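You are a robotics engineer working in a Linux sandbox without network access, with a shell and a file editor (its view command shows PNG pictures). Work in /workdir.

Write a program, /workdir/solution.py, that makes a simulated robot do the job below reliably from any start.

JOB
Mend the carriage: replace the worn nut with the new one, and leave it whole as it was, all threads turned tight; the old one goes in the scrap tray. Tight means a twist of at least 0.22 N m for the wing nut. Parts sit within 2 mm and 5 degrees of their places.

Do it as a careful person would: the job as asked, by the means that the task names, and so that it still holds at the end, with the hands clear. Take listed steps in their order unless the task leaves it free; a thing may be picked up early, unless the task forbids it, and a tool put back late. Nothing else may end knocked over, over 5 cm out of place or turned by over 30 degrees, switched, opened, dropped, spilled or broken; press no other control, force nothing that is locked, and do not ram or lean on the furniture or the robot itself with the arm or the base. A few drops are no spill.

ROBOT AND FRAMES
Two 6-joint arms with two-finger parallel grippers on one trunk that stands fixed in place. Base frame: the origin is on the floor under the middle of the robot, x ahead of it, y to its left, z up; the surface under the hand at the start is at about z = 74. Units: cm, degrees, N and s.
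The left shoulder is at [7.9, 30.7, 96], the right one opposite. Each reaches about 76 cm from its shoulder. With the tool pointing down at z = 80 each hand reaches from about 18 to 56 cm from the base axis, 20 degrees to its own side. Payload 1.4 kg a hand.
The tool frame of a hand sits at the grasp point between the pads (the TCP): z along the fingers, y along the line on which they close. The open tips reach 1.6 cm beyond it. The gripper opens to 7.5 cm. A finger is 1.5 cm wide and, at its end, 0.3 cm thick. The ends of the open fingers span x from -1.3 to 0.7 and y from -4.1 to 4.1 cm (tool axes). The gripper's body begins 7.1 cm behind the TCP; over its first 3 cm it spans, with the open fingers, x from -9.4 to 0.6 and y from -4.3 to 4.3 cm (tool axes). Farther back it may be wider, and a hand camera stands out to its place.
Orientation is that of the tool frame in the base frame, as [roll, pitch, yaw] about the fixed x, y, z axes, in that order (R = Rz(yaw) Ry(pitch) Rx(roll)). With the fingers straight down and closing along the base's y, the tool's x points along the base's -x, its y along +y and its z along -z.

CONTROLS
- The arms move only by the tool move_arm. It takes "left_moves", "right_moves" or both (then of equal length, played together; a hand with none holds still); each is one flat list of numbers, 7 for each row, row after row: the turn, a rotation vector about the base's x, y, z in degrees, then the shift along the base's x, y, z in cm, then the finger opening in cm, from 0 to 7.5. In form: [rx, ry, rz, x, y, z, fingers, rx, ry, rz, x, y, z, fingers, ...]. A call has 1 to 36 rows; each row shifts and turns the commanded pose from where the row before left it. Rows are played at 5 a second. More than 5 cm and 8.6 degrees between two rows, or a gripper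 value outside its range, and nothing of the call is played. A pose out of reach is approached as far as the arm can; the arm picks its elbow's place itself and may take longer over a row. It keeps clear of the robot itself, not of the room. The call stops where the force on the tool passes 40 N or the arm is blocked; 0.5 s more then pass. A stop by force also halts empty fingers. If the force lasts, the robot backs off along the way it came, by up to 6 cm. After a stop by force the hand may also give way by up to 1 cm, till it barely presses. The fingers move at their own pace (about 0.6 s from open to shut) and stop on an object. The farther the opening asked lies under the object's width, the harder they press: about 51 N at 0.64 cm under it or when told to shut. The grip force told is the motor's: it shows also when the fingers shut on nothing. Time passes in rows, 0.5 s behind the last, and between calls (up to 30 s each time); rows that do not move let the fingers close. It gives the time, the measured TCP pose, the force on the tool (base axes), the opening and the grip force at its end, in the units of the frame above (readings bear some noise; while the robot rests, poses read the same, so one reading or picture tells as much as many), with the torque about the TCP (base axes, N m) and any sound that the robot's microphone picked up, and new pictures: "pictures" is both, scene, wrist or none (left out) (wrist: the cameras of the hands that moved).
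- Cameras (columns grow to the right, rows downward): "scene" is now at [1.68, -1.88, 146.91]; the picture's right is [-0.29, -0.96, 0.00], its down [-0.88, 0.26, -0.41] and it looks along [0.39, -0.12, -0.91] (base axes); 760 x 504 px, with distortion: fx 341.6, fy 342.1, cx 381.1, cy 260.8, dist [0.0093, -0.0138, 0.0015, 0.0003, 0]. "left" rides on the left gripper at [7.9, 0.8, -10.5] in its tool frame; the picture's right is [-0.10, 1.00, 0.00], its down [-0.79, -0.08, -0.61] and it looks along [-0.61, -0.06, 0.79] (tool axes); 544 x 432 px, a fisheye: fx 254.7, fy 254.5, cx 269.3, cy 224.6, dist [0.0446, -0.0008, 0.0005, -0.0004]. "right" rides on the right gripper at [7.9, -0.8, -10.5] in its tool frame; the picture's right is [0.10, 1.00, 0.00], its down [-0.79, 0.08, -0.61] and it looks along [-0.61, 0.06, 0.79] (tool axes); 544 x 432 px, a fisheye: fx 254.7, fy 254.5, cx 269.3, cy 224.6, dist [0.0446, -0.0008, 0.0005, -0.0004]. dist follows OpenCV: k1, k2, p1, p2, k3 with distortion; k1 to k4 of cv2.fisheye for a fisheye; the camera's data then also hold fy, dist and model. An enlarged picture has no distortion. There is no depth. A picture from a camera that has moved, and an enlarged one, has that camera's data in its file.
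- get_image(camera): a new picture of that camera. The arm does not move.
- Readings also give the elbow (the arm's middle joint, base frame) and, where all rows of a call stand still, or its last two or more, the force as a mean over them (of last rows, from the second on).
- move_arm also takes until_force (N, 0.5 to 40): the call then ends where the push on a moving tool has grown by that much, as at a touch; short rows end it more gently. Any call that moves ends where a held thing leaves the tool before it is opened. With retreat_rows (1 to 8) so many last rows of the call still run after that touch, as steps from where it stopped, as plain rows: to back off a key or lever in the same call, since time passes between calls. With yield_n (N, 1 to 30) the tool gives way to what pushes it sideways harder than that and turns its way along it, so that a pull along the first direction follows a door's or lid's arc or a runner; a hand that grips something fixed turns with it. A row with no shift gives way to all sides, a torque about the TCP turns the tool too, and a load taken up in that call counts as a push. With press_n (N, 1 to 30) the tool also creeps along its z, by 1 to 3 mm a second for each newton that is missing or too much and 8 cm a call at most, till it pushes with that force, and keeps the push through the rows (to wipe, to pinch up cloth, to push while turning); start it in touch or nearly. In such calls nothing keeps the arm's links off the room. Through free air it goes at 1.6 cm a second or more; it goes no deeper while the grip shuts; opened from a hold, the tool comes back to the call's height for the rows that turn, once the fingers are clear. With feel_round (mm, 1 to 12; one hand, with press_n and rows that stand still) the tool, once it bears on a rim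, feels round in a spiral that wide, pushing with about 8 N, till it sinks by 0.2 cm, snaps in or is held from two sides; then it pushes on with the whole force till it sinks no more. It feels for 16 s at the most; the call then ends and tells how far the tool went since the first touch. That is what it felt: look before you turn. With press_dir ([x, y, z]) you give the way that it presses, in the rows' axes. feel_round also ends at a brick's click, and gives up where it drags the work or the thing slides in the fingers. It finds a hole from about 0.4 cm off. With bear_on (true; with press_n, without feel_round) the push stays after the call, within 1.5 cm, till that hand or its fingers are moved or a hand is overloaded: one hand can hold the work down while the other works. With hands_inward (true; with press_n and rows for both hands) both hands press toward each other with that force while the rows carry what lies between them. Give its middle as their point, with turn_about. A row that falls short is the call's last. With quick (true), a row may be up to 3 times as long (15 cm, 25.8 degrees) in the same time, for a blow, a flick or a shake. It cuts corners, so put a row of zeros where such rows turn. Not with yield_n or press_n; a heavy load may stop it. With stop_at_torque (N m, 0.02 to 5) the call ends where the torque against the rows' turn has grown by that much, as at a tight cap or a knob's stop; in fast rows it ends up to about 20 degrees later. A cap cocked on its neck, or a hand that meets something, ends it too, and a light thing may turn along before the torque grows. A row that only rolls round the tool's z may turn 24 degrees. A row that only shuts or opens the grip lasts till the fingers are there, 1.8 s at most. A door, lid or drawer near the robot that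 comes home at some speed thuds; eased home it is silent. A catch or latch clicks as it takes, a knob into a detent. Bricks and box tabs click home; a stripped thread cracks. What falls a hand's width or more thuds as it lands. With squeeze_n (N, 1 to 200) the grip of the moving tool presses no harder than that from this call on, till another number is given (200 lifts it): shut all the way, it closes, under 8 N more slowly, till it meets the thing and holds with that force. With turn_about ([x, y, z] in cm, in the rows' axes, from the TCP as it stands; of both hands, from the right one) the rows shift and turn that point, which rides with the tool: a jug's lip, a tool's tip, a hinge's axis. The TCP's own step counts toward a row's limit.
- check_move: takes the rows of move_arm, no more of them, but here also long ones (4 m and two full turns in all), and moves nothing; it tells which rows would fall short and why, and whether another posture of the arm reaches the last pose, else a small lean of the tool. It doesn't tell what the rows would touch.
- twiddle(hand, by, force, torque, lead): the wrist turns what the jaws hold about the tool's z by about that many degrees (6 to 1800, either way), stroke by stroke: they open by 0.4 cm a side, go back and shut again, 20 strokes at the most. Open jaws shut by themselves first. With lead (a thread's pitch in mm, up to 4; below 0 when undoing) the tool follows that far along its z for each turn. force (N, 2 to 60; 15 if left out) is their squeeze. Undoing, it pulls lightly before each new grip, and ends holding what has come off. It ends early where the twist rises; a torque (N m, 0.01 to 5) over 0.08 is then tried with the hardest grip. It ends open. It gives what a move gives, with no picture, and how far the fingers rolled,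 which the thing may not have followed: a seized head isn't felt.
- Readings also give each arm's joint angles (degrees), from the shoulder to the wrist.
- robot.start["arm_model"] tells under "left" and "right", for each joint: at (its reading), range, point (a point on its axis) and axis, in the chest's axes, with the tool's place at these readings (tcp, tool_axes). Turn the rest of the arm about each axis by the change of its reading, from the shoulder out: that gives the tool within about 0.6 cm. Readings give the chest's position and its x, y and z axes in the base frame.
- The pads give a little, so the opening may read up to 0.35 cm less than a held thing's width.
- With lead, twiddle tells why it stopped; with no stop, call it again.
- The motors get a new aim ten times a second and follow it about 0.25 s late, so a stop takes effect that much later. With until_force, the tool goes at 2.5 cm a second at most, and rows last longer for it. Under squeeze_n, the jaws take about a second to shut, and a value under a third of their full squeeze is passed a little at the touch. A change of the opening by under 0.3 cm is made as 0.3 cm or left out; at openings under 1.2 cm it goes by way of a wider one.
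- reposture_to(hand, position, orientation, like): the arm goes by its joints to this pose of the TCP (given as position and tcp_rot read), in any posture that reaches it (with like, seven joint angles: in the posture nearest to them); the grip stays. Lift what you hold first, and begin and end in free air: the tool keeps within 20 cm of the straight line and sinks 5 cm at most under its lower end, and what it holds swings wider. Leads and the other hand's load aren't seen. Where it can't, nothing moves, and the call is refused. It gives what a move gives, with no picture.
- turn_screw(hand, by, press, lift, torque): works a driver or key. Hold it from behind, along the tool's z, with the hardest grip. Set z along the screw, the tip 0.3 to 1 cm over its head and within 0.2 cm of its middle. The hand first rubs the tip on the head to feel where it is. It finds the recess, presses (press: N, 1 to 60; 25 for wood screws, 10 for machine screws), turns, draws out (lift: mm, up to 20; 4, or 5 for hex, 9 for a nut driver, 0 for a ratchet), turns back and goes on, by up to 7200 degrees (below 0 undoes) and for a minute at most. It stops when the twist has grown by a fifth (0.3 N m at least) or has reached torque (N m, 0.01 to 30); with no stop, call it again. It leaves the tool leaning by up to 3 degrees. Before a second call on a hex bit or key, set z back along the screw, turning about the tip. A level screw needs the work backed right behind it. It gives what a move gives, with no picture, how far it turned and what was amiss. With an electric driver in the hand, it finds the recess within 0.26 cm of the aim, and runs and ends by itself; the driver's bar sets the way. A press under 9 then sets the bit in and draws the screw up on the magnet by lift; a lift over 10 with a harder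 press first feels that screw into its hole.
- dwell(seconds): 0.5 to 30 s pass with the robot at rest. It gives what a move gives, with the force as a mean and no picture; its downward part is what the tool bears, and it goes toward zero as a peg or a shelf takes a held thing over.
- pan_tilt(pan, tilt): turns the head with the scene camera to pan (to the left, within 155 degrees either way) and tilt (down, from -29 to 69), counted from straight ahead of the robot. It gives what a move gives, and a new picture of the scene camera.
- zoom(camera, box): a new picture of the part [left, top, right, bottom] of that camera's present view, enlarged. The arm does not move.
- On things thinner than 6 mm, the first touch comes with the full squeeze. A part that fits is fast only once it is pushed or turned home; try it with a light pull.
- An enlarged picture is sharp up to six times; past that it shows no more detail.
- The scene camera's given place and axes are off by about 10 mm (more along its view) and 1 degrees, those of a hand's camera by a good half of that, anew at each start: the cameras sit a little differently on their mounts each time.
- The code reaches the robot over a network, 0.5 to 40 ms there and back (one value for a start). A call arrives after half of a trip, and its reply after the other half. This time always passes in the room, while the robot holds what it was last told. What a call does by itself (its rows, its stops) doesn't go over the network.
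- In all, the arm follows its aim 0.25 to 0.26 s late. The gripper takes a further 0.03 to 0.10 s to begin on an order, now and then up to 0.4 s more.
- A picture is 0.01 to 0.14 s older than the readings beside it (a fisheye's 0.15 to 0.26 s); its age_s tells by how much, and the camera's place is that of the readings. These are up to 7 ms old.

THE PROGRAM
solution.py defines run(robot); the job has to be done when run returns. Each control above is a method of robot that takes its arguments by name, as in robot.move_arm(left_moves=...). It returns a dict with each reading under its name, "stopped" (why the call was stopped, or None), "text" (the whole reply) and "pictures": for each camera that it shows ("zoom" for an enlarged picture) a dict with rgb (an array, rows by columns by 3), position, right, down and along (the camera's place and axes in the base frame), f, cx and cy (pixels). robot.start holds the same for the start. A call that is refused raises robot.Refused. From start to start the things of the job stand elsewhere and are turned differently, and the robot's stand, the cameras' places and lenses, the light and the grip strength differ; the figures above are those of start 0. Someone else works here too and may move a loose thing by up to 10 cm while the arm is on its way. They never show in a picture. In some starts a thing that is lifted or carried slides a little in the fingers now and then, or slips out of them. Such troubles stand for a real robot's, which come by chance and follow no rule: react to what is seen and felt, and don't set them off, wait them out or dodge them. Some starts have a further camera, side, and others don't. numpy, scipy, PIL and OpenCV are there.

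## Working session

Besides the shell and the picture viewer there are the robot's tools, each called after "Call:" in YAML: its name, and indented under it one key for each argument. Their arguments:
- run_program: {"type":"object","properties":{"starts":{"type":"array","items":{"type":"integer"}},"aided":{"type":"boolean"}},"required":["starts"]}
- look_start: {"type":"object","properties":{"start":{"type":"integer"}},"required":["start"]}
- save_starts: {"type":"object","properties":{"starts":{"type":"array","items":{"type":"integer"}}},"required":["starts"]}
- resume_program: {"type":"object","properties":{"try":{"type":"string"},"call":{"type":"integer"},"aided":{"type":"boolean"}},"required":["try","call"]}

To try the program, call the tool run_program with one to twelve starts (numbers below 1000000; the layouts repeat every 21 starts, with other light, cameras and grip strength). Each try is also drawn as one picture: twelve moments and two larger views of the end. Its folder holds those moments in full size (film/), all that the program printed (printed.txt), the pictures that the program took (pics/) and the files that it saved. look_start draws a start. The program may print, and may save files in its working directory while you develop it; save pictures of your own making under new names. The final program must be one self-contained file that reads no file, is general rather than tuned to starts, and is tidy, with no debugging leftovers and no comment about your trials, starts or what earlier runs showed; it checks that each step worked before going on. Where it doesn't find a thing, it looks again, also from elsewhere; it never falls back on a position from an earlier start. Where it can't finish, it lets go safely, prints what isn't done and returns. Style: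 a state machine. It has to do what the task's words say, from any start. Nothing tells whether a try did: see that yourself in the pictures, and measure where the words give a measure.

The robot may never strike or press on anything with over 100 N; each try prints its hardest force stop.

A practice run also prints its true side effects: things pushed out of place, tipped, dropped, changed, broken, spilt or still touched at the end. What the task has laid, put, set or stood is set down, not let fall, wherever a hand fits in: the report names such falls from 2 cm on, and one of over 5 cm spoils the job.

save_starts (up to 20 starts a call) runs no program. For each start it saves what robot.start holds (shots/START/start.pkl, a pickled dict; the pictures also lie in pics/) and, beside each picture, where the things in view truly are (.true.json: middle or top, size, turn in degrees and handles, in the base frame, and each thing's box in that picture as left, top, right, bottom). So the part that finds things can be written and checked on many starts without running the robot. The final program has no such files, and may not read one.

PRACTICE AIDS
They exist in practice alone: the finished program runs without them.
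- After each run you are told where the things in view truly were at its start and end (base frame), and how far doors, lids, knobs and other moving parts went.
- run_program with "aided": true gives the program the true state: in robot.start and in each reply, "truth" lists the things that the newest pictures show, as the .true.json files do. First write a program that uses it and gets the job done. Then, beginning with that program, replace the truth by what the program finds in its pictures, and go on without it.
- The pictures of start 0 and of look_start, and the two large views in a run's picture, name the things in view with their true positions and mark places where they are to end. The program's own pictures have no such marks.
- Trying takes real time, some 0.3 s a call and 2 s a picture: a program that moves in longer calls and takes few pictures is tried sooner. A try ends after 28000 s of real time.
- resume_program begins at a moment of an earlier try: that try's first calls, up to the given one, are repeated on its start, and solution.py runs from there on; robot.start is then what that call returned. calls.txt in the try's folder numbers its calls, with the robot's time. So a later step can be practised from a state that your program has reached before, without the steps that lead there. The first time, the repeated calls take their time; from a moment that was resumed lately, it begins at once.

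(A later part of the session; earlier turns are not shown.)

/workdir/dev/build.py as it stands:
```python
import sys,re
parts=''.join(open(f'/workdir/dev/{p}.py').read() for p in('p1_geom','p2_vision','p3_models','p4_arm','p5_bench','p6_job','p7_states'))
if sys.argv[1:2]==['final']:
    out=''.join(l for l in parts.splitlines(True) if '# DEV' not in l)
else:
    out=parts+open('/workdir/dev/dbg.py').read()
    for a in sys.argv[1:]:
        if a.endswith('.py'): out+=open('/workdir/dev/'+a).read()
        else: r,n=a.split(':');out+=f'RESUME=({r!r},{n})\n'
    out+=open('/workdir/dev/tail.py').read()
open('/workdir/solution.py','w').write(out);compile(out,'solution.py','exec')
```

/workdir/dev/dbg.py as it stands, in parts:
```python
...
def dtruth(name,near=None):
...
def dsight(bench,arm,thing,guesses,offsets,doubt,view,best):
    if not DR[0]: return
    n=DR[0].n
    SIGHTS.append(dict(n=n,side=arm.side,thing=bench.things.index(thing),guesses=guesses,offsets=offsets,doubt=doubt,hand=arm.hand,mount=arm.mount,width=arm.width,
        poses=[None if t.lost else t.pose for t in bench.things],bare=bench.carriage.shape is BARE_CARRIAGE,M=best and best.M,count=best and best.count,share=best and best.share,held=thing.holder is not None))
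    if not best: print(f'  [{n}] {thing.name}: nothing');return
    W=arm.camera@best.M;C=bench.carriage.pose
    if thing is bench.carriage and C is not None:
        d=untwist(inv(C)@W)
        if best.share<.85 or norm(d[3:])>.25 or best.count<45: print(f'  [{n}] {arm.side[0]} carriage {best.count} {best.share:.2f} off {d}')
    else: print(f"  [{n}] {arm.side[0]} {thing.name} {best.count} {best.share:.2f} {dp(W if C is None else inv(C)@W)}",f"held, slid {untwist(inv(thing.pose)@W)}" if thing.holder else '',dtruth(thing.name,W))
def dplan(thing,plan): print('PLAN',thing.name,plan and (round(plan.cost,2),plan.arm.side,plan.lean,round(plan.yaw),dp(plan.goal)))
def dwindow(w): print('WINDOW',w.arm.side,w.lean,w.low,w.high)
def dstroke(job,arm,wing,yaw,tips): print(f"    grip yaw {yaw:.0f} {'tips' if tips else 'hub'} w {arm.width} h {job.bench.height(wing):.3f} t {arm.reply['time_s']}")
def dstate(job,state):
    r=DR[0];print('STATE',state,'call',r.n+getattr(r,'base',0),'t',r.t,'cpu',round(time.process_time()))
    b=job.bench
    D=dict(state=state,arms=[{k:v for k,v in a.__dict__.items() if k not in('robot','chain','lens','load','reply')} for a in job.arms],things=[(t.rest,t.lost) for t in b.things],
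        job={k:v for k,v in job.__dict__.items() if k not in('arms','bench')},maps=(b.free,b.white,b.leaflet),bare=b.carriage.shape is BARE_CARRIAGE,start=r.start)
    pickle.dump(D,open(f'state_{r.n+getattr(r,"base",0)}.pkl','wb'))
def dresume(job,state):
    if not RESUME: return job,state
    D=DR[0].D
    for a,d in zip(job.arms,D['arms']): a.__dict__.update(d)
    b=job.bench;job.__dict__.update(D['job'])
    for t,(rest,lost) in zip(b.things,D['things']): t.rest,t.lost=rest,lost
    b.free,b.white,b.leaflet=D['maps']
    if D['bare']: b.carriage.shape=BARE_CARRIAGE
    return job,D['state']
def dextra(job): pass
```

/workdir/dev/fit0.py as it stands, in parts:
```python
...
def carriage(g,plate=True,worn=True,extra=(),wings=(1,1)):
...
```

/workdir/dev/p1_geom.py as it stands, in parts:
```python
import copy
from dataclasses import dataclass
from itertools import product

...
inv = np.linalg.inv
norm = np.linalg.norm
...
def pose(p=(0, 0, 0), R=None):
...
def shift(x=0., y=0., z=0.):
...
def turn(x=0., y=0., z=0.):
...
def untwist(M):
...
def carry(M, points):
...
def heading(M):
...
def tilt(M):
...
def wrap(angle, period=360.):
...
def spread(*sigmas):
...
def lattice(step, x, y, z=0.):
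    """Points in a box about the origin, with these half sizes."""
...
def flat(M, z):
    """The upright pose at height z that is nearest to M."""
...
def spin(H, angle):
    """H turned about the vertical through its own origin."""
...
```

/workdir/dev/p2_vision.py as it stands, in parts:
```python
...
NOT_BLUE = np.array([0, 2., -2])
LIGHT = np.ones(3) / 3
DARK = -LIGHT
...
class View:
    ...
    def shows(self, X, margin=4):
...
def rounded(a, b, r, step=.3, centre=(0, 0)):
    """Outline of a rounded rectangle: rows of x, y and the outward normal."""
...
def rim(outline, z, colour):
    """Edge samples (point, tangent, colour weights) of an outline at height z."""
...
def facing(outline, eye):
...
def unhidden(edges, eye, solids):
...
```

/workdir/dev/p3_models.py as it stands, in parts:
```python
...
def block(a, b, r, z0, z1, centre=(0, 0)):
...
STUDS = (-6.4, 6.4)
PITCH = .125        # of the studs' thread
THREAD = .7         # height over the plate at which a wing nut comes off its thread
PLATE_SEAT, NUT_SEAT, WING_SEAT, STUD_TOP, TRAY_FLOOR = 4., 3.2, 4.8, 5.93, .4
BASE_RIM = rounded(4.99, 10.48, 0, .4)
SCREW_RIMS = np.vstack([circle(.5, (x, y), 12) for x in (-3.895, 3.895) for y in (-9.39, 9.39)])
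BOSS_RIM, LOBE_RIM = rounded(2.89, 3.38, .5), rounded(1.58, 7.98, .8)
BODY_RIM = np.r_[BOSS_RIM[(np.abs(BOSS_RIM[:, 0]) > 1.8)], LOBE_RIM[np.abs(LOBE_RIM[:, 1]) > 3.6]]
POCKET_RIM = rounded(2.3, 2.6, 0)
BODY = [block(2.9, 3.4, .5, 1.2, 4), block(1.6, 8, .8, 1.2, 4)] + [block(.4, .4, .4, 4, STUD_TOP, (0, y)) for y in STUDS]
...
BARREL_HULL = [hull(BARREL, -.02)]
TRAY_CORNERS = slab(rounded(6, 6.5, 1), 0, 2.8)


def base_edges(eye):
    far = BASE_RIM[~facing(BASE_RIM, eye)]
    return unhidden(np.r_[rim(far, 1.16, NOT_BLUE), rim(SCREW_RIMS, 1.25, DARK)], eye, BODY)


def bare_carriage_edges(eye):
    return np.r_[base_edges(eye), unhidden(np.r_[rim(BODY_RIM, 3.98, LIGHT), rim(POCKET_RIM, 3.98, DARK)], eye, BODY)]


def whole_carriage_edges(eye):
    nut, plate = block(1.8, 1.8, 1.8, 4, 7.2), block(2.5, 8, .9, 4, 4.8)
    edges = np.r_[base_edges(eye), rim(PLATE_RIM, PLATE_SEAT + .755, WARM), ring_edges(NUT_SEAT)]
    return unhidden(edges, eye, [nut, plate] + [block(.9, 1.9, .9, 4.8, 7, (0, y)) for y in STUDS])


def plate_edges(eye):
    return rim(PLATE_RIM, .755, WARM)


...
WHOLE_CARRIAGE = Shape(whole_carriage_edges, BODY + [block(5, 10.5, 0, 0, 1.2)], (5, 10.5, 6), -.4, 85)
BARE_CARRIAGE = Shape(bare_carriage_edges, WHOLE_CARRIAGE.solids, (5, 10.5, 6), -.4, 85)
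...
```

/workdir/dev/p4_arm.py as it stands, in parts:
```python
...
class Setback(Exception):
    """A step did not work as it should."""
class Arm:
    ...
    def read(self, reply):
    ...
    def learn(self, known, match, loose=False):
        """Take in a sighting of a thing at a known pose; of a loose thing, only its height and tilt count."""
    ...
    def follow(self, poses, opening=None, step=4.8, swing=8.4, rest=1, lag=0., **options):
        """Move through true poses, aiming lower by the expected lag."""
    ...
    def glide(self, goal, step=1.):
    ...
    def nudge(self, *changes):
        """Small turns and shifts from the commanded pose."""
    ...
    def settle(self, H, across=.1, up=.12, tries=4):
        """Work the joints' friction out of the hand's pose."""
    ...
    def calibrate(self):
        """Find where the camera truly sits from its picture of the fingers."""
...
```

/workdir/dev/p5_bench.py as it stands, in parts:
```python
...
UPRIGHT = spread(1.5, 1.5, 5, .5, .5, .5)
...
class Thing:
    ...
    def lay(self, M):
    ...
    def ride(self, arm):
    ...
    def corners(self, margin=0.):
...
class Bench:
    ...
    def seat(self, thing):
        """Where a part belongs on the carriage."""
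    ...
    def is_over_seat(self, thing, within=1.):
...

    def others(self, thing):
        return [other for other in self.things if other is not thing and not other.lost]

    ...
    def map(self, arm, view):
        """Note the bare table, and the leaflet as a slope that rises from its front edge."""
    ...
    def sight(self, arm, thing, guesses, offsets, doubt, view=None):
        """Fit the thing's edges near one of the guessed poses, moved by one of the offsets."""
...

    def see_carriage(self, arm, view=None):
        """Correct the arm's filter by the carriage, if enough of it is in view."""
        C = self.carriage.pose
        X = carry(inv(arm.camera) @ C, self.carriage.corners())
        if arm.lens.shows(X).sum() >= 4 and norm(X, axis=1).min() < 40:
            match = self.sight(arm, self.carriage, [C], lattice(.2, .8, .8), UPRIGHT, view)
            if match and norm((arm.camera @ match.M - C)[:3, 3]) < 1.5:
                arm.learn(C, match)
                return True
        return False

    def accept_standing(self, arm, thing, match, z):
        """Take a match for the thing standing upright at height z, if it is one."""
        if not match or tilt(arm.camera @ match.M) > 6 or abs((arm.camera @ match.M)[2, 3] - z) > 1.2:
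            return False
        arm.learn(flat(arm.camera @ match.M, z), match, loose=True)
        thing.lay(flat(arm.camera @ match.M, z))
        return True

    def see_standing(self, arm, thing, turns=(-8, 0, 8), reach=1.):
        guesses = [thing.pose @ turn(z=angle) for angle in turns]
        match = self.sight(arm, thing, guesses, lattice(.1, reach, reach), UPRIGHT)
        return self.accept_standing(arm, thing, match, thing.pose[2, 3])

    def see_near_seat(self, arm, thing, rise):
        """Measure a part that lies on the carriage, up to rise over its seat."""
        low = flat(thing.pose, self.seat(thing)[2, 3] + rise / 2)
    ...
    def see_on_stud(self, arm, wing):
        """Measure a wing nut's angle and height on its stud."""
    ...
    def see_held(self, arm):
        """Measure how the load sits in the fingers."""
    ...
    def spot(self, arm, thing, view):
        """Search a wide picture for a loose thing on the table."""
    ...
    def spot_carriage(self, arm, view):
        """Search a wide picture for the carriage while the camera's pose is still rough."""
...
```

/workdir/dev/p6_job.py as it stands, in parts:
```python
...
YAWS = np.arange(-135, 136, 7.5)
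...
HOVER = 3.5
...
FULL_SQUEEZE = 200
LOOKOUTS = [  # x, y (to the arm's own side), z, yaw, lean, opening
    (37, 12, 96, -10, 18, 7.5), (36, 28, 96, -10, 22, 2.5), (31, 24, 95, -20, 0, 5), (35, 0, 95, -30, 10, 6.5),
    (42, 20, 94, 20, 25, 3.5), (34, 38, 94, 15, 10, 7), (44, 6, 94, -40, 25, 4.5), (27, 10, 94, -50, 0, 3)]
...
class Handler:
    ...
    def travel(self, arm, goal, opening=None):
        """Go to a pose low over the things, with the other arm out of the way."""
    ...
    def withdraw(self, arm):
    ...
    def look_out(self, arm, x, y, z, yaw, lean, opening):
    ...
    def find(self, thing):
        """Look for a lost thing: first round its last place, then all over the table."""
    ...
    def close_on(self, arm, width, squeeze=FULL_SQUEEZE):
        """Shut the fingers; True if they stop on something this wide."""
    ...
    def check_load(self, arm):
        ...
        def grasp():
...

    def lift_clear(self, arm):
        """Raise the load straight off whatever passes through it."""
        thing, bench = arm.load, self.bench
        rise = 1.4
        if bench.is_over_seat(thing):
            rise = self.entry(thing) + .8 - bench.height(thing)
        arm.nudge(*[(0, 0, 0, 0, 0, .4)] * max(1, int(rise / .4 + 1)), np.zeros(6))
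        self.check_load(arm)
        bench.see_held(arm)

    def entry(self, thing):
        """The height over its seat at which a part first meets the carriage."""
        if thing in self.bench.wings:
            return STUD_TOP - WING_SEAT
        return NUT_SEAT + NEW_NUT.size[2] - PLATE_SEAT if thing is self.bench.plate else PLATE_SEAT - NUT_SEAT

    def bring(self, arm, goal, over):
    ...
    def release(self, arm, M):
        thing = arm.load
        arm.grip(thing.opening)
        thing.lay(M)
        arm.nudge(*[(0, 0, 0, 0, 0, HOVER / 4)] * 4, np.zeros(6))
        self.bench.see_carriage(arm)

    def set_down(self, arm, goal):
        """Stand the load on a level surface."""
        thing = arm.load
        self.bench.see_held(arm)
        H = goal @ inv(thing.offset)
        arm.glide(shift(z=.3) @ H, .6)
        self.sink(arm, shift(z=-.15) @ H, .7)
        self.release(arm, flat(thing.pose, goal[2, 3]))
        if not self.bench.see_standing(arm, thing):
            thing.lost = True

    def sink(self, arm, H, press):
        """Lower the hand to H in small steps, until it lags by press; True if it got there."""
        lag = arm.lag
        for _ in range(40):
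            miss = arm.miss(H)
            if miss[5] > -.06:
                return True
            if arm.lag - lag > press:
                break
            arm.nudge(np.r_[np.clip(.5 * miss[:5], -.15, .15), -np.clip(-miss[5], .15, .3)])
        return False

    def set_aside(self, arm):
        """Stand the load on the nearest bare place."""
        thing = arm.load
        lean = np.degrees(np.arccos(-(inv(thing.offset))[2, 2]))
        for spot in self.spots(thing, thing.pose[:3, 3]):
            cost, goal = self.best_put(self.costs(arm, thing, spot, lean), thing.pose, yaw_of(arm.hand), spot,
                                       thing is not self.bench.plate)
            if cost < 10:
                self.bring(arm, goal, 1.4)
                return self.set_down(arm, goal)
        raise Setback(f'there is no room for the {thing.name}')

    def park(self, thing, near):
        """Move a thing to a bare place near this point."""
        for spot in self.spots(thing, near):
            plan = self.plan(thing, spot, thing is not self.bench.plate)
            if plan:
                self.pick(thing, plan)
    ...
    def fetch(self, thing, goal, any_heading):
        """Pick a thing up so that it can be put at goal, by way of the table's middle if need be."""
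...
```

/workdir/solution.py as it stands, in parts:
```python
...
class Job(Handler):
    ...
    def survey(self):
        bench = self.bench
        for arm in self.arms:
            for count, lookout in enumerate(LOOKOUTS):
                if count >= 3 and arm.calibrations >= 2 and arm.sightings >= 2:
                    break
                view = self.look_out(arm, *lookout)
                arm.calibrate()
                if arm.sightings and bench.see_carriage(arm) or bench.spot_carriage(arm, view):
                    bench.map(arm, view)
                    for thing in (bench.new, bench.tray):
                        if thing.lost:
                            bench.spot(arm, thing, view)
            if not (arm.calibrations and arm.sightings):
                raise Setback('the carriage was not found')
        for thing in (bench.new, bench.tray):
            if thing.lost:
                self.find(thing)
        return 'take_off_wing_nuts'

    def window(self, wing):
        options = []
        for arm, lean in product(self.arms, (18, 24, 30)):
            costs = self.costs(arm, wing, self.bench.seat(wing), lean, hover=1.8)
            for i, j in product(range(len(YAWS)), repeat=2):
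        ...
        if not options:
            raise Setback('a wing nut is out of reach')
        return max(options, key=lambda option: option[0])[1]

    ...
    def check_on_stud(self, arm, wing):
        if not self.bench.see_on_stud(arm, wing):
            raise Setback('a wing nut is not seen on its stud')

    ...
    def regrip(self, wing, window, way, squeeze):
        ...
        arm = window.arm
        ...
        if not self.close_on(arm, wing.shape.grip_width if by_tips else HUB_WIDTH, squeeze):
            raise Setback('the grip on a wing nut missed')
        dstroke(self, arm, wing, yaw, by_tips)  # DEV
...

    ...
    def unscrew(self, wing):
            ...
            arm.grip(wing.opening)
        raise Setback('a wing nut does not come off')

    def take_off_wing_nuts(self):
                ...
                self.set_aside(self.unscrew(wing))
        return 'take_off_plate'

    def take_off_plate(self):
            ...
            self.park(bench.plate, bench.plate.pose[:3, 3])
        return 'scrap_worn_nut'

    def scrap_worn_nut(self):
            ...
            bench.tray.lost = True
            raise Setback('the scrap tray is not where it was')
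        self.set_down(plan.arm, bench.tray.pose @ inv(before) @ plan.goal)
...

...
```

View /workdir/pics/m.png

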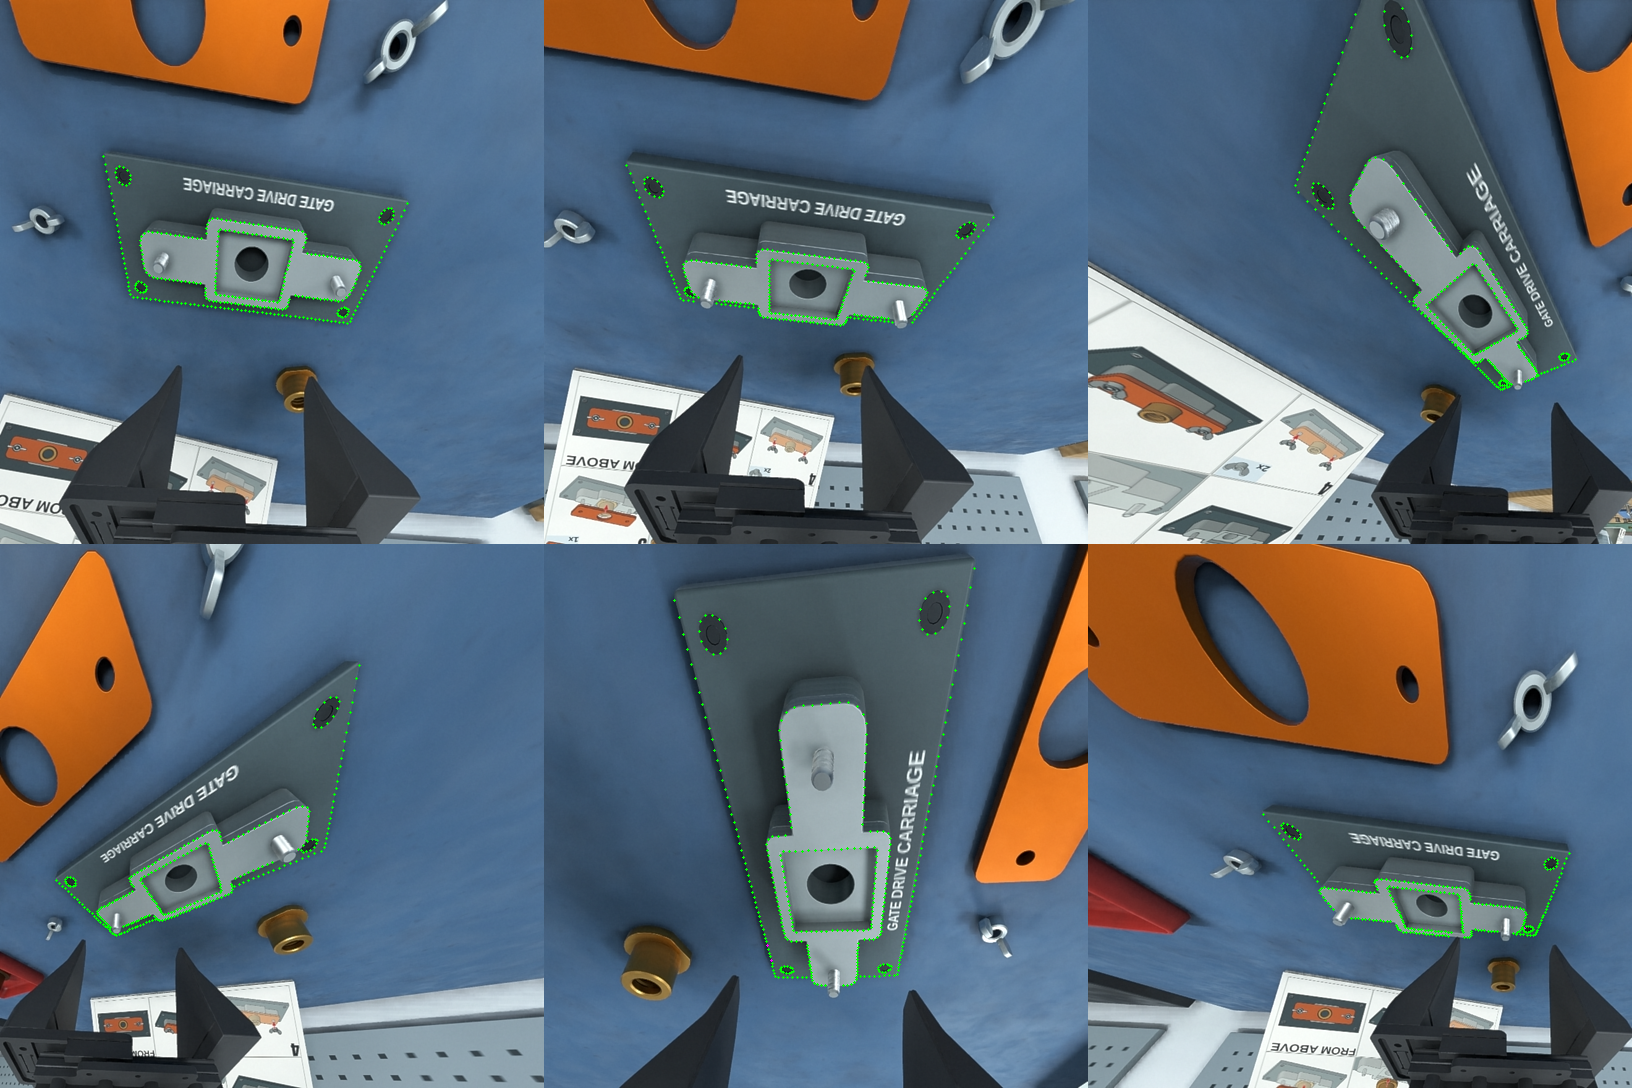

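```bash
cd /workdir/dev && python3 - <<'E'
s=open('p3_models.py').read()
s=s.replace("rounded(2.89, 3.38, .5), rounded(1.58, 7.98, .8)","rounded(2.9, 3.39, .5), rounded(1.59, 7.99, .8)").replace("rounded(2.3, 2.6, 0)","rounded(2.275, 2.575, 0)")
a=s.index("def base_edges(eye):");b=s.index("def plate_edges(eye):")
s=s[:a]+'''def bare_carriage_edges(eye):
    edges = np.r_[rim(BASE_RIM[~facing(BASE_RIM, eye)], 1.16, NOT_BLUE), rim(SCREW_RIMS, 1.25, DARK),
                  rim(BODY_RIM, 3.98, LIGHT), rim(POCKET_RIM, 3.98, DARK)]
    return unhidden(edges, eye, BODY)


def whole_carriage_edges(eye, plate=shift(z=PLATE_SEAT)):
    outline = plate_edges(eye)
    outline[:, :3] = carry(plate, outline[:, :3])
    return unhidden(np.r_[bare_carriage_edges(eye), outline], eye, FITTED_PARTS)


'''+s[b:]
s=s.replace("TRAY_CORNERS =","""FITTED_PARTS = [block(1.8, 1.8, 1.8, 4, 7.2), block(2.55, 8, .9, 4, 4.8)] \\
    + [block(.9, 1.9, .9, 4.8, 7, (0, y)) for y in STUDS]
TRAY_CORNERS =""")
open('p3_models.py','w').write(s)

s=open('p1_geom.py').read()
s=s.replace("from dataclasses import dataclass\n","from dataclasses import dataclass, replace\nfrom functools import partial\n")
open('p1_geom.py','w').write(s)

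s=open('p5_bench.py').read()
a=s.index("    def see_carriage(");b=s.index("    def accept_standing(")
s=s[:a]+'''    def see_carriage(self, arm, view=None):
        """Correct the arm's filter by the carriage, if enough of it is in view."""
        C = self.carriage.pose
        X = carry(inv(arm.camera) @ C, self.carriage.corners())
        shown = arm.lens.shows(X).sum()
        if shown < 4 or norm(X, axis=1).min() > 40:
            return False
        match = self.sight(arm, self.carriage, [C], lattice(.2, .8, .8), UPRIGHT, view)
        if shown >= 8 and not (match and match.share > .8):
            guesses = [C @ shift(z=z) @ turn(z=angle) for z in (0, -1, 1) for angle in (0, -4, 4)]
            match = self.sight(arm, self.carriage, guesses, lattice(.4, 3.2, 3.2), spread(3, 3, 5, 1, 1, 1))
            match = match if match and match.count > 80 else None
        elif match and norm((arm.camera @ match.M - C)[:3, 3]) > 1.5:
            match = None
        if match:
            arm.learn(C, match)
        return bool(match)

    def cover(self, covered):
        """Count the plate's outline among the carriage's edges while it lies on its seat."""
        self.carriage.shape = BARE_CARRIAGE
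        if covered:
            plate = flat(inv(self.carriage.pose) @ self.plate.pose, PLATE_SEAT)
            self.carriage.shape = replace(BARE_CARRIAGE, edges=partial(whole_carriage_edges, plate=plate))

'''+s[b:]
s=s.replace('''    def others(self''','''    def is_seated(self, thing):
        if not self.is_over_seat(thing, .2):
            return False
        turned = wrap(heading(thing.pose) - heading(self.seat(thing)), 180)
        return self.height(thing) < .25 and tilt(thing.pose) < 3 and abs(turned) < 4

    def others(self''')
open('p5_bench.py','w').write(s)

s=open('p6_job.py').read()
a=s.index("    def lift_clear(");b=s.index("    def entry(")
s=s[:a]+'''    def lift_clear(self, arm):
        """Raise the load straight off whatever passes through it."""
        thing, bench = arm.load, self.bench
        clear = thing.pose[2, 3] + .6
        if bench.is_over_seat(thing):
            clear = bench.seat(thing)[2, 3] + self.entry(thing) + .4
        for _ in range(4):
            if thing.pose[2, 3] < clear:
                arm.nudge(*[(0, 0, 0, 0, 0, .4)] * int((clear - thing.pose[2, 3]) / .4 + 2))
        self.check_load(arm)
        if not bench.see_held(arm) or thing.pose[2, 3] < clear - .4:
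            raise Setback(f'the {thing.name} did not come up with the hand')

'''+s[b:]
a=s.index("    def set_down(");b=s.index("    def set_aside(")
s=s[:a]+'''    def set_down(self, arm, goal):
        """Stand the load on a level surface."""
        thing = arm.load
        self.bench.see_held(arm)
        H = goal @ inv(thing.offset)
        arm.glide(shift(z=.3) @ H, .6)
        self.sink(arm, shift(z=-.3) @ H, arm.lag + .45)
        self.bench.see_held(arm)
        if thing.pose[2, 3] > goal[2, 3] + .6:
            raise Setback(f'the {thing.name} met something on its way down')
        self.release(arm, flat(thing.pose, goal[2, 3]))
        if not self.bench.see_standing(arm, thing):
            thing.lost = True

    def sink(self, arm, H, most_lag):
        """Lower the hand to H in small steps, unless it is held up by more than most_lag."""
        for _ in range(40):
            miss = arm.miss(H)
            if miss[5] > -.05 or arm.lag > most_lag:
                break
            lead = (arm.aim - arm.reading)[:2, 3]
            across = np.clip(lead + np.clip(.5 * miss[3:5], -.15, .15), -.3, .3) - lead
            arm.nudge(np.r_[np.clip(.4 * miss[:3], -.2, .2), across, -np.clip(-miss[5], .15, .3)])

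    def wiggle(self, arm, radius):
        angle = np.linspace(0, 4 * np.pi, 17)
        size = radius * np.minimum(1, 2 * np.sin(angle / 4))
        path = np.c_[np.zeros((17, 2)), 5 * np.sin(angle * 1.5), np.cos(angle), np.sin(angle), np.zeros(17)]
        arm.nudge(*np.diff(path * size[:, None], axis=0))

    def insert(self, arm, goal):
        """Lower the load onto its seat, feeling for the way in where it sticks."""
        thing, bench = arm.load, self.bench
        entry, home = self.entry(thing), THREAD if thing in bench.wings else 0

        def hand_for(height):
            self.check_load(arm)
            bench.see_carriage(arm)
            if not bench.see_held(arm):
                raise Setback(f'the {thing.name} is not seen in the fingers')
            return shift(z=height) @ goal @ inv(thing.offset)

        self.bring(arm, goal, entry + 1.5)
        for _ in range(3):
            arm.glide(hand_for(entry + .45), .6)
            most_lag = arm.lag + .45
            arm.settle(hand_for(entry + .35), .05, .25, 6)
            H = hand_for(home - .15)
            for radius in (.15, .2, .3, .4, 0):
                self.sink(arm, H, most_lag)
                H = hand_for(home - .15)
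                dinsert(bench, arm, thing, goal)  # DEV
                if bench.height(thing) < home + .2:
                    return self.release(arm, flat(thing.pose, goal[2, 3] + home))
                if radius:
                    arm.nudge(np.clip(.7 * arm.miss(H), -.3, .3) * [1, 1, 1, 1, 1, 0])
                    self.wiggle(arm, radius)
            self.lift_clear(arm)
            arm.nudge(*[(0, 0, 0, 0, 0, .4)] * 2)
        raise Setback(f'the {thing.name} does not go in')

'''+s[b:]
open('p6_job.py','w').write(s)
E
cat > p7_states.py <<'E'


# ---------------------------------------------------------------- turning a wing nut

HUB_WIDTH = 1.7
STROKE_SQUEEZE = 30
TIGHT = .38         # N m; the margin over the job's 0.22 covers the friction in the reading


class Turner:
    """Turns a wing nut on its stud, stroke by stroke, within the yaws that an arm can reach."""

    def __init__(self, handler, wing):
        self.handler, self.bench, self.wing = handler, handler.bench, wing
        options = []
        for arm, lean in product(handler.arms, (18, 24, 30)):
            costs = handler.costs(arm, wing, self.bench.seat(wing), lean, hover=1.8)
            for (i, low), (j, high) in product(enumerate(YAWS), repeat=2):
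                if 90 < high - low <= 180 and costs[i:j + 1].max() < 10:
                    score = (high - low) / 30 + 2 * (high - low == 180) - costs[i:j + 1].mean()
                    options.append((score, arm, lean, low, high))
        if not options:
            raise Setback('a wing nut is out of reach')
        _, self.arm, self.lean, self.low, self.high = max(options, key=lambda option: option[0])
        self.yaw, self.lag, self.by_tips = (self.low + self.high) / 2, 0., True
        dwindow(self)  # DEV

    @property
    def height(self):
        return self.bench.height(self.wing)

    def poses(self, end, step):
        """Tool poses round the stud, up to this yaw."""
        M = shift(z=self.height) @ self.bench.seat(self.wing)
        yaws = np.linspace(self.yaw, end, int(abs(end - self.yaw) / step) + 2)[1:]
        self.yaw = end
        return [self.wing.grasp(M, yaw, self.lean) for yaw in yaws]

    def look(self):
        if not self.bench.see_on_stud(self.arm, self.wing):
            raise Setback('a wing nut is not seen on its stud')

    def approach(self):
        """Bring the open fingers down round the wing nut."""
        self.handler.travel(self.arm, shift(z=HOVER) @ self.poses(self.yaw, 1)[0], self.wing.opening)
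        self.bench.see_carriage(self.arm)
        self.look()
        self.arm.glide(self.poses(self.yaw, 1)[0])
        self.lag = self.arm.lag

    def grip(self, way, squeeze):
        """Swing the open fingers back as far as they can take the wing tips or, in a narrow window, the hub."""
        arm, wing = self.arm, self.wing
        period = 180 if self.high - self.low >= 180 else 90
        start = self.low if way > 0 else self.high
        for _ in range(3):
            yaw = start + way * ((way * (heading(wing.pose) - start) + 4) % period - 4)
            if abs(yaw - self.yaw) > 6:
                arm.follow(self.poses(yaw, 14), swing=17, quick=True, lag=self.lag - .1)
            self.look()
            if abs(wrap(heading(wing.pose) - self.yaw, 90)) < 6:
                break
        arm.settle(self.poses(self.yaw + wrap(heading(wing.pose) - self.yaw, 90), 90)[0], .15, .2, 3)
        self.lag, self.by_tips = arm.lag, abs(wrap(heading(wing.pose) - self.yaw, 180)) < 45
        if not self.handler.close_on(arm, wing.shape.grip_width if self.by_tips else HUB_WIDTH, squeeze):
            raise Setback('the grip on a wing nut missed')
        dstroke(self)  # DEV

    def turn_to(self, yaw, press=0.):
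        self.wing.lay(shift(z=(yaw - self.yaw) * PITCH / 360) @ spin(self.wing.pose, yaw - self.yaw))
        self.arm.follow(self.poses(yaw, 7.6), rest=0, lag=self.lag + press)

    def undo(self):
        """Turn the wing nut off its stud; it ends in the hand."""
        arm, wing = self.arm, self.wing
        self.approach()
        for _ in range(45):
            self.grip(1, FULL_SQUEEZE if self.height < .1 else STROKE_SQUEEZE)
            if self.by_tips and self.height > THREAD - .06:
                offset = inv(arm.hand) @ wing.pose
                self.turn_to(min(self.high, self.yaw + 120), .2)
                resting = wing.pose
                wing.lay(arm.hand @ offset)
                wing.ride(arm)
                arm.nudge(*[(0, 0, 0, 0, 0, .3)] * 5)
                self.bench.see_carriage(arm)
                if self.bench.see_held(arm) and self.height > THREAD + .25:
                    arm.grip(0, squeeze_n=FULL_SQUEEZE)
                    return self.handler.lift_clear(arm)
                wing.lay(resting)
                arm.nudge(*[(0, 0, 0, 0, 0, -.3)] * 5)
            else:
                self.turn_to(self.high)
            arm.grip(wing.opening)
        raise Setback('a wing nut does not come off')

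    def is_tight(self):
        """Turn on in small steps until the twist rises."""
        twists = [self.arm.torque[2]]
        while self.yaw > self.low and twists[-1] < TIGHT:
            self.turn_to(max(self.low, self.yaw - (4 if twists[-1] > .12 else 7)))
            twists.append(self.arm.torque[2])
        dtwists(self, twists)  # DEV
        return twists[-1] >= TIGHT

    def do_up(self):
        """Run the wing nut down its stud and tighten it."""
        arm, wing = self.arm, self.wing
        self.approach()
        for _ in range(60):
            self.grip(-1, FULL_SQUEEZE if self.height < .2 else STROKE_SQUEEZE)
            free = (self.height - .03) / PITCH * 360
            if free > 10:
                self.turn_to(max(self.low, self.yaw - free), .35 if self.height > THREAD - .15 else 0)
            tight = self.yaw > self.low and self.is_tight()
            arm.grip(wing.opening)
            if tight:
                self.look()
                return self.handler.rise(arm)
        raise Setback('a wing nut does not come tight')


# ---------------------------------------------------------------- the job

class Job(Handler):
    """Each state does one step, checks it and names the next one."""

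    def __init__(self, robot):
        super().__init__(robot)
        self.tight = [False, False]

    def survey(self):
        bench = self.bench
        for arm in self.arms:
            for count, lookout in enumerate(LOOKOUTS):
                if count >= 3 and arm.calibrations >= 2 and arm.sightings >= 2:
                    break
                view = self.look_out(arm, *lookout)
                arm.calibrate()
                if arm.sightings and bench.see_carriage(arm) or bench.spot_carriage(arm, view):
                    bench.map(arm, view)
                    for thing in (bench.new, bench.tray):
                        if thing.lost:
                            bench.spot(arm, thing, view)
            if not (arm.calibrations and arm.sightings):
                raise Setback('the carriage was not found')
        for thing in (bench.new, bench.tray):
            if thing.lost:
                self.find(thing)
        return 'take_off_wing_nuts'

    def take_off_wing_nuts(self):
        for wing in self.bench.wings:
            if self.bench.is_over_seat(wing):
                turner = Turner(self, wing)
                turner.undo()
                self.set_aside(turner.arm)
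        return 'take_off_plate'

    def take_off_plate(self):
        bench = self.bench
        bench.cover(False)
        if bench.is_over_seat(bench.plate):
            self.park(bench.plate, bench.plate.pose[:3, 3])
        return 'scrap_worn_nut'

    def scrap_worn_nut(self):
        bench = self.bench
        if bench.tray.lost:
            self.find(bench.tray)
        before = bench.tray.pose
        plan = self.fetch(bench.worn, before @ shift(z=TRAY_FLOOR), True)
        self.bring(plan.arm, plan.goal, 4)
        if not bench.see_standing(plan.arm, bench.tray):
            bench.tray.lost = True
            raise Setback('the scrap tray is not where it was')
        self.set_down(plan.arm, bench.tray.pose @ inv(before) @ plan.goal)
        return 'seat_new_nut'

    def put_on_seat(self, thing):
        bench = self.bench
        if not bench.is_seated(thing):
            plan = self.fetch(thing, bench.seat(thing), False)
            self.insert(plan.arm, plan.goal)
            if not (bench.see_near_seat(plan.arm, thing, 1.) and bench.is_seated(thing)):
                raise Setback(f'the {thing.name} does not sit in its place')

    def seat_new_nut(self):
        self.put_on_seat(self.bench.new)
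        return 'put_on_plate'

    def put_on_plate(self):
        self.put_on_seat(self.bench.plate)
        self.bench.cover(True)
        return 'put_on_wing_nuts'

    def put_on_wing_nuts(self):
        bench = self.bench
        for i, wing in enumerate(bench.wings):
            if not bench.is_over_seat(wing):
                plan = self.fetch(wing, shift(z=THREAD) @ bench.seat(wing), True)
                self.insert(plan.arm, shift(z=-THREAD) @ plan.goal)
            if not self.tight[i]:
                dstate(self, 'put_on_wing_nuts')  # DEV
                Turner(self, wing).do_up()
                self.tight[i] = True
        return 'clear_hands'

    def clear_hands(self):
        for arm in self.arms:
            self.withdraw(arm)
        return 'done'

    def recover(self):
        """Empty the hands after a setback, and lift them clear."""
        for arm in self.arms:
            if arm.resting:
                continue
            thing = arm.load
            if thing and arm.width > thing.shape.grip_width - .8 and self.bench.see_held(arm):
                self.lift_clear(arm)
                self.set_aside(arm)
                continue
            if thing:
                thing.lay(thing.pose)
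                thing.lost = True
            arm.grip(min(arm.width + 1.6, 7.5) if arm.opening == 0 else arm.opening)
            self.rise(arm)
            self.bench.see_carriage(arm)
            if thing and norm((thing.pose - self.bench.seat(thing))[:2, 3]) < 1.5:
                thing.lay(flat(thing.pose, 0) @ shift(z=self.bench.seat(thing)[2, 3]))
                thing.lost = not self.bench.see_near_seat(arm, thing, 1.)


MOST_SETBACKS = 12


def run(robot):
    job, state, setbacks, shaken = Job(robot), 'survey', 0, False
    job, state = dresume(job, state)  # DEV
    while state != 'done' and setbacks < MOST_SETBACKS:
        try:
            if shaken:
                job.recover()
                shaken = False
            dstate(job, state)  # DEV
            state = getattr(job, state)()
        except (Setback, robot.Refused) as trouble:
            print(f'{state}: {trouble}')
            setbacks, shaken = setbacks + 1, True
            dsetback(job, setbacks)  # DEV
    dextra(job)  # DEV
E
python3 - <<'E'
s=open('/workdir/dev/p6_job.py').read()
s=s.replace("""        arm.nudge(*[(0, 0, 0, 0, 0, HOVER / 4)] * 4, np.zeros(6))
        self.bench.see_carriage(arm)
""","""        self.rise(arm)
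        self.bench.see_carriage(arm)

    def rise(self, arm):
        arm.nudge(*[(0, 0, 0, 0, 0, HOVER / 4)] * 4, np.zeros(6))
""")
open('/workdir/dev/p6_job.py','w').write(s)
s=open('/workdir/dev/dbg.py').read()
a=s.index("def dstroke");b=s.index("def dstate")
s=s[:a]+'''def dstroke(t): log(f"    grip yaw {t.yaw:.0f} {'tips' if t.by_tips else 'hub'} w {t.arm.width} h {t.height:.3f} lag {t.lag:.2f} t {DR[0].t}")
def dtwists(t,tw): print('    twists',round(t.yaw),t.arm.width,' '.join(f'{x*100:.0f}' for x in tw))
def dinsert(bench,arm,thing,goal): print(f'  [{DR[0].n}] INSERT',thing.name,untwist(inv(goal)@thing.pose),'lag',(arm.reading-arm.aim)[:3,3],'F',arm.reply[arm.side+'_wrist_force'],dtruth(thing.name,thing.pose))
MAXSET=[12]
def dsetback(job,n):
    log(traceback.format_exc());print('  at call',DR[0].n,'t',DR[0].t)
    if n>=MAXSET[0]: raise SystemError('stop')
def log(*a):
    with open('detail.txt','a') as f: _print(*a,file=f)
_print=print
def print(*a): log(*a);_print(*a)
'''+s[b:]
s=s.replace("if not best: print(","if not best: log(").replace("best.count<45: print(","best.count<45: log(").replace("    else: print(f\"  [{n}] {arm.side[0]} {thing","    else: log(f\"  [{n}] {arm.side[0]} {thing")
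s=s.replace("bare=bench.carriage.shape is BARE_CARRIAGE,","bare=cshape(bench),").replace("bare=b.carriage.shape is BARE_CARRIAGE,","bare=cshape(b),")
s=s.replace("    if D['bare']: b.carriage.shape=BARE_CARRIAGE\n","    setshape(b,D['bare'])\n")
s=s.replace("def dplan(","""def cshape(b):
    sh=b.carriage.shape
    return True if sh is BARE_CARRIAGE else False if sh is WHOLE_CARRIAGE else sh.edges.keywords['plate']
def setshape(b,c): b.carriage.shape=BARE_CARRIAGE if c is True else WHOLE_CARRIAGE if c is False else replace(BARE_CARRIAGE,edges=partial(whole_carriage_edges,plate=c))
def dplan(""")
s=s.replace("plan and (round(plan.cost,2),","plan and (round(float(plan.cost),2),").replace("def dplan(thing,plan): print(","def dplan(thing,plan): log(").replace("def dwindow(w): print(","def dwindow(w): log(")
open('/workdir/dev/dbg.py','w').write(s)
E
echo "MAXSET[0]=3" > x2.py; python3 build.py x2.py; cat dbg.py | sed -n 20,70p
```

```text
        return call
    def save(s):
        pickle.dump(s.log,open('log.pkl','wb'));pickle.dump(SIGHTS,open('sights.pkl','wb'))
def dtruth(name,near=None):
    T=[t for t in DR[0].truth if t['name']==name and 'centre' in t] if DR[0] else []
    if near is not None: T=sorted(T,key=lambda t:norm(np.array(t['centre'][:2])-near[:2,3]))[:1]
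    return [(t['centre'],t['yaw'],t['tilt']) for t in T]
def dp(M): return f"{M[:3,3]} h{heading(M):.1f} t{tilt(M):.1f}"
def dsight(bench,arm,thing,guesses,offsets,doubt,view,best):
    if not DR[0]: return
    n=DR[0].n
    SIGHTS.append(dict(n=n,side=arm.side,thing=bench.things.index(thing),guesses=guesses,offsets=offsets,doubt=doubt,hand=arm.hand,mount=arm.mount,width=arm.width,
        poses=[None if t.lost else t.pose for t in bench.things],bare=cshape(bench),M=best and best.M,count=best and best.count,share=best and best.share,held=thing.holder is not None))
    if not best: log(f'  [{n}] {thing.name}: nothing');return
    W=arm.camera@best.M;C=bench.carriage.pose
    if thing is bench.carriage and C is not None:
        d=untwist(inv(C)@W)
        if best.share<.85 or norm(d[3:])>.25 or best.count<45: log(f'  [{n}] {arm.side[0]} carriage {best.count} {best.share:.2f} off {d}')
    else: log(f"  [{n}] {arm.side[0]} {thing.name} {best.count} {best.share:.2f} {dp(W if C is None else inv(C)@W)}",f"held, slid {untwist(inv(thing.pose)@W)}" if thing.holder else '',dtruth(thing.name,W))
def cshape(b):
    sh=b.carriage.shape
    return True if sh is BARE_CARRIAGE else False if sh is WHOLE_CARRIAGE else sh.edges.keywords['plate']
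def setshape(b,c): b.carriage.shape=BARE_CARRIAGE if c is True else WHOLE_CARRIAGE if c is False else replace(BARE_CARRIAGE,edges=partial(whole_carriage_edges,plate=c))
def dplan(thing,plan): log('PLAN',thing.name,plan and (round(float(plan.cost),2),plan.arm.side,plan.lean,round(plan.yaw),dp(plan.goal)))
def dwindow(w): log('WINDOW',w.arm.side,w.lean,w.low,w.high)
def dstroke(t): log(f"    grip yaw {t.yaw:.0f} {'tips' if t.by_tips else 'hub'} w {t.arm.width} h {t.height:.3f} lag {t.lag:.2f} t {DR[0].t}")
def dtwists(t,tw): print('    twists',round(t.yaw),t.arm.width,' '.join(f'{x*100:.0f}' for x in tw))
def dinsert(bench,arm,thing,goal): print(f'  [{DR[0].n}] INSERT',thing.name,untwist(inv(goal)@thing.pose),'lag',(arm.reading-arm.aim)[:3,3],'F',arm.reply[arm.side+'_wrist_force'],dtruth(thing.name,thing.pose))
MAXSET=[12]
def dsetback(job,n):
    log(traceback.format_exc());print('  at call',DR[0].n,'t',DR[0].t)
    if n>=MAXSET[0]: raise SystemError('stop')
def log(*a):
    with open('detail.txt','a') as f: _print(*a,file=f)
_print=print
def print(*a): log(*a);_print(*a)
def dstate(job,state):
    r=DR[0];print('STATE',state,'call',r.n+getattr(r,'base',0),'t',r.t,'cpu',round(time.process_time()))
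    b=job.bench
    D=dict(state=state,arms=[{k:v for k,v in a.__dict__.items() if k not in('robot','chain','lens','load','reply')} for a in job.arms],things=[(t.rest,t.lost) for t in b.things],
        job={k:v for k,v in job.__dict__.items() if k not in('arms','bench')},maps=(b.free,b.white,b.leaflet),bare=cshape(b),start=r.start)
    pickle.dump(D,open(f'state_{r.n+getattr(r,"base",0)}.pkl','wb'))
def dresume(job,state):
    if not RESUME: return job,state
    D=DR[0].D
    for a,d in zip(job.arms,D['arms']): a.__dict__.update(d)
    b=job.bench;job.__dict__.update(D['job'])
    for t,(rest,lost) in zip(b.things,D['things']): t.rest,t.lost=rest,lost
    b.free,b.white,b.leaflet=D['maps']
    setshape(b,D['bare'])
    return job,D['state']
```

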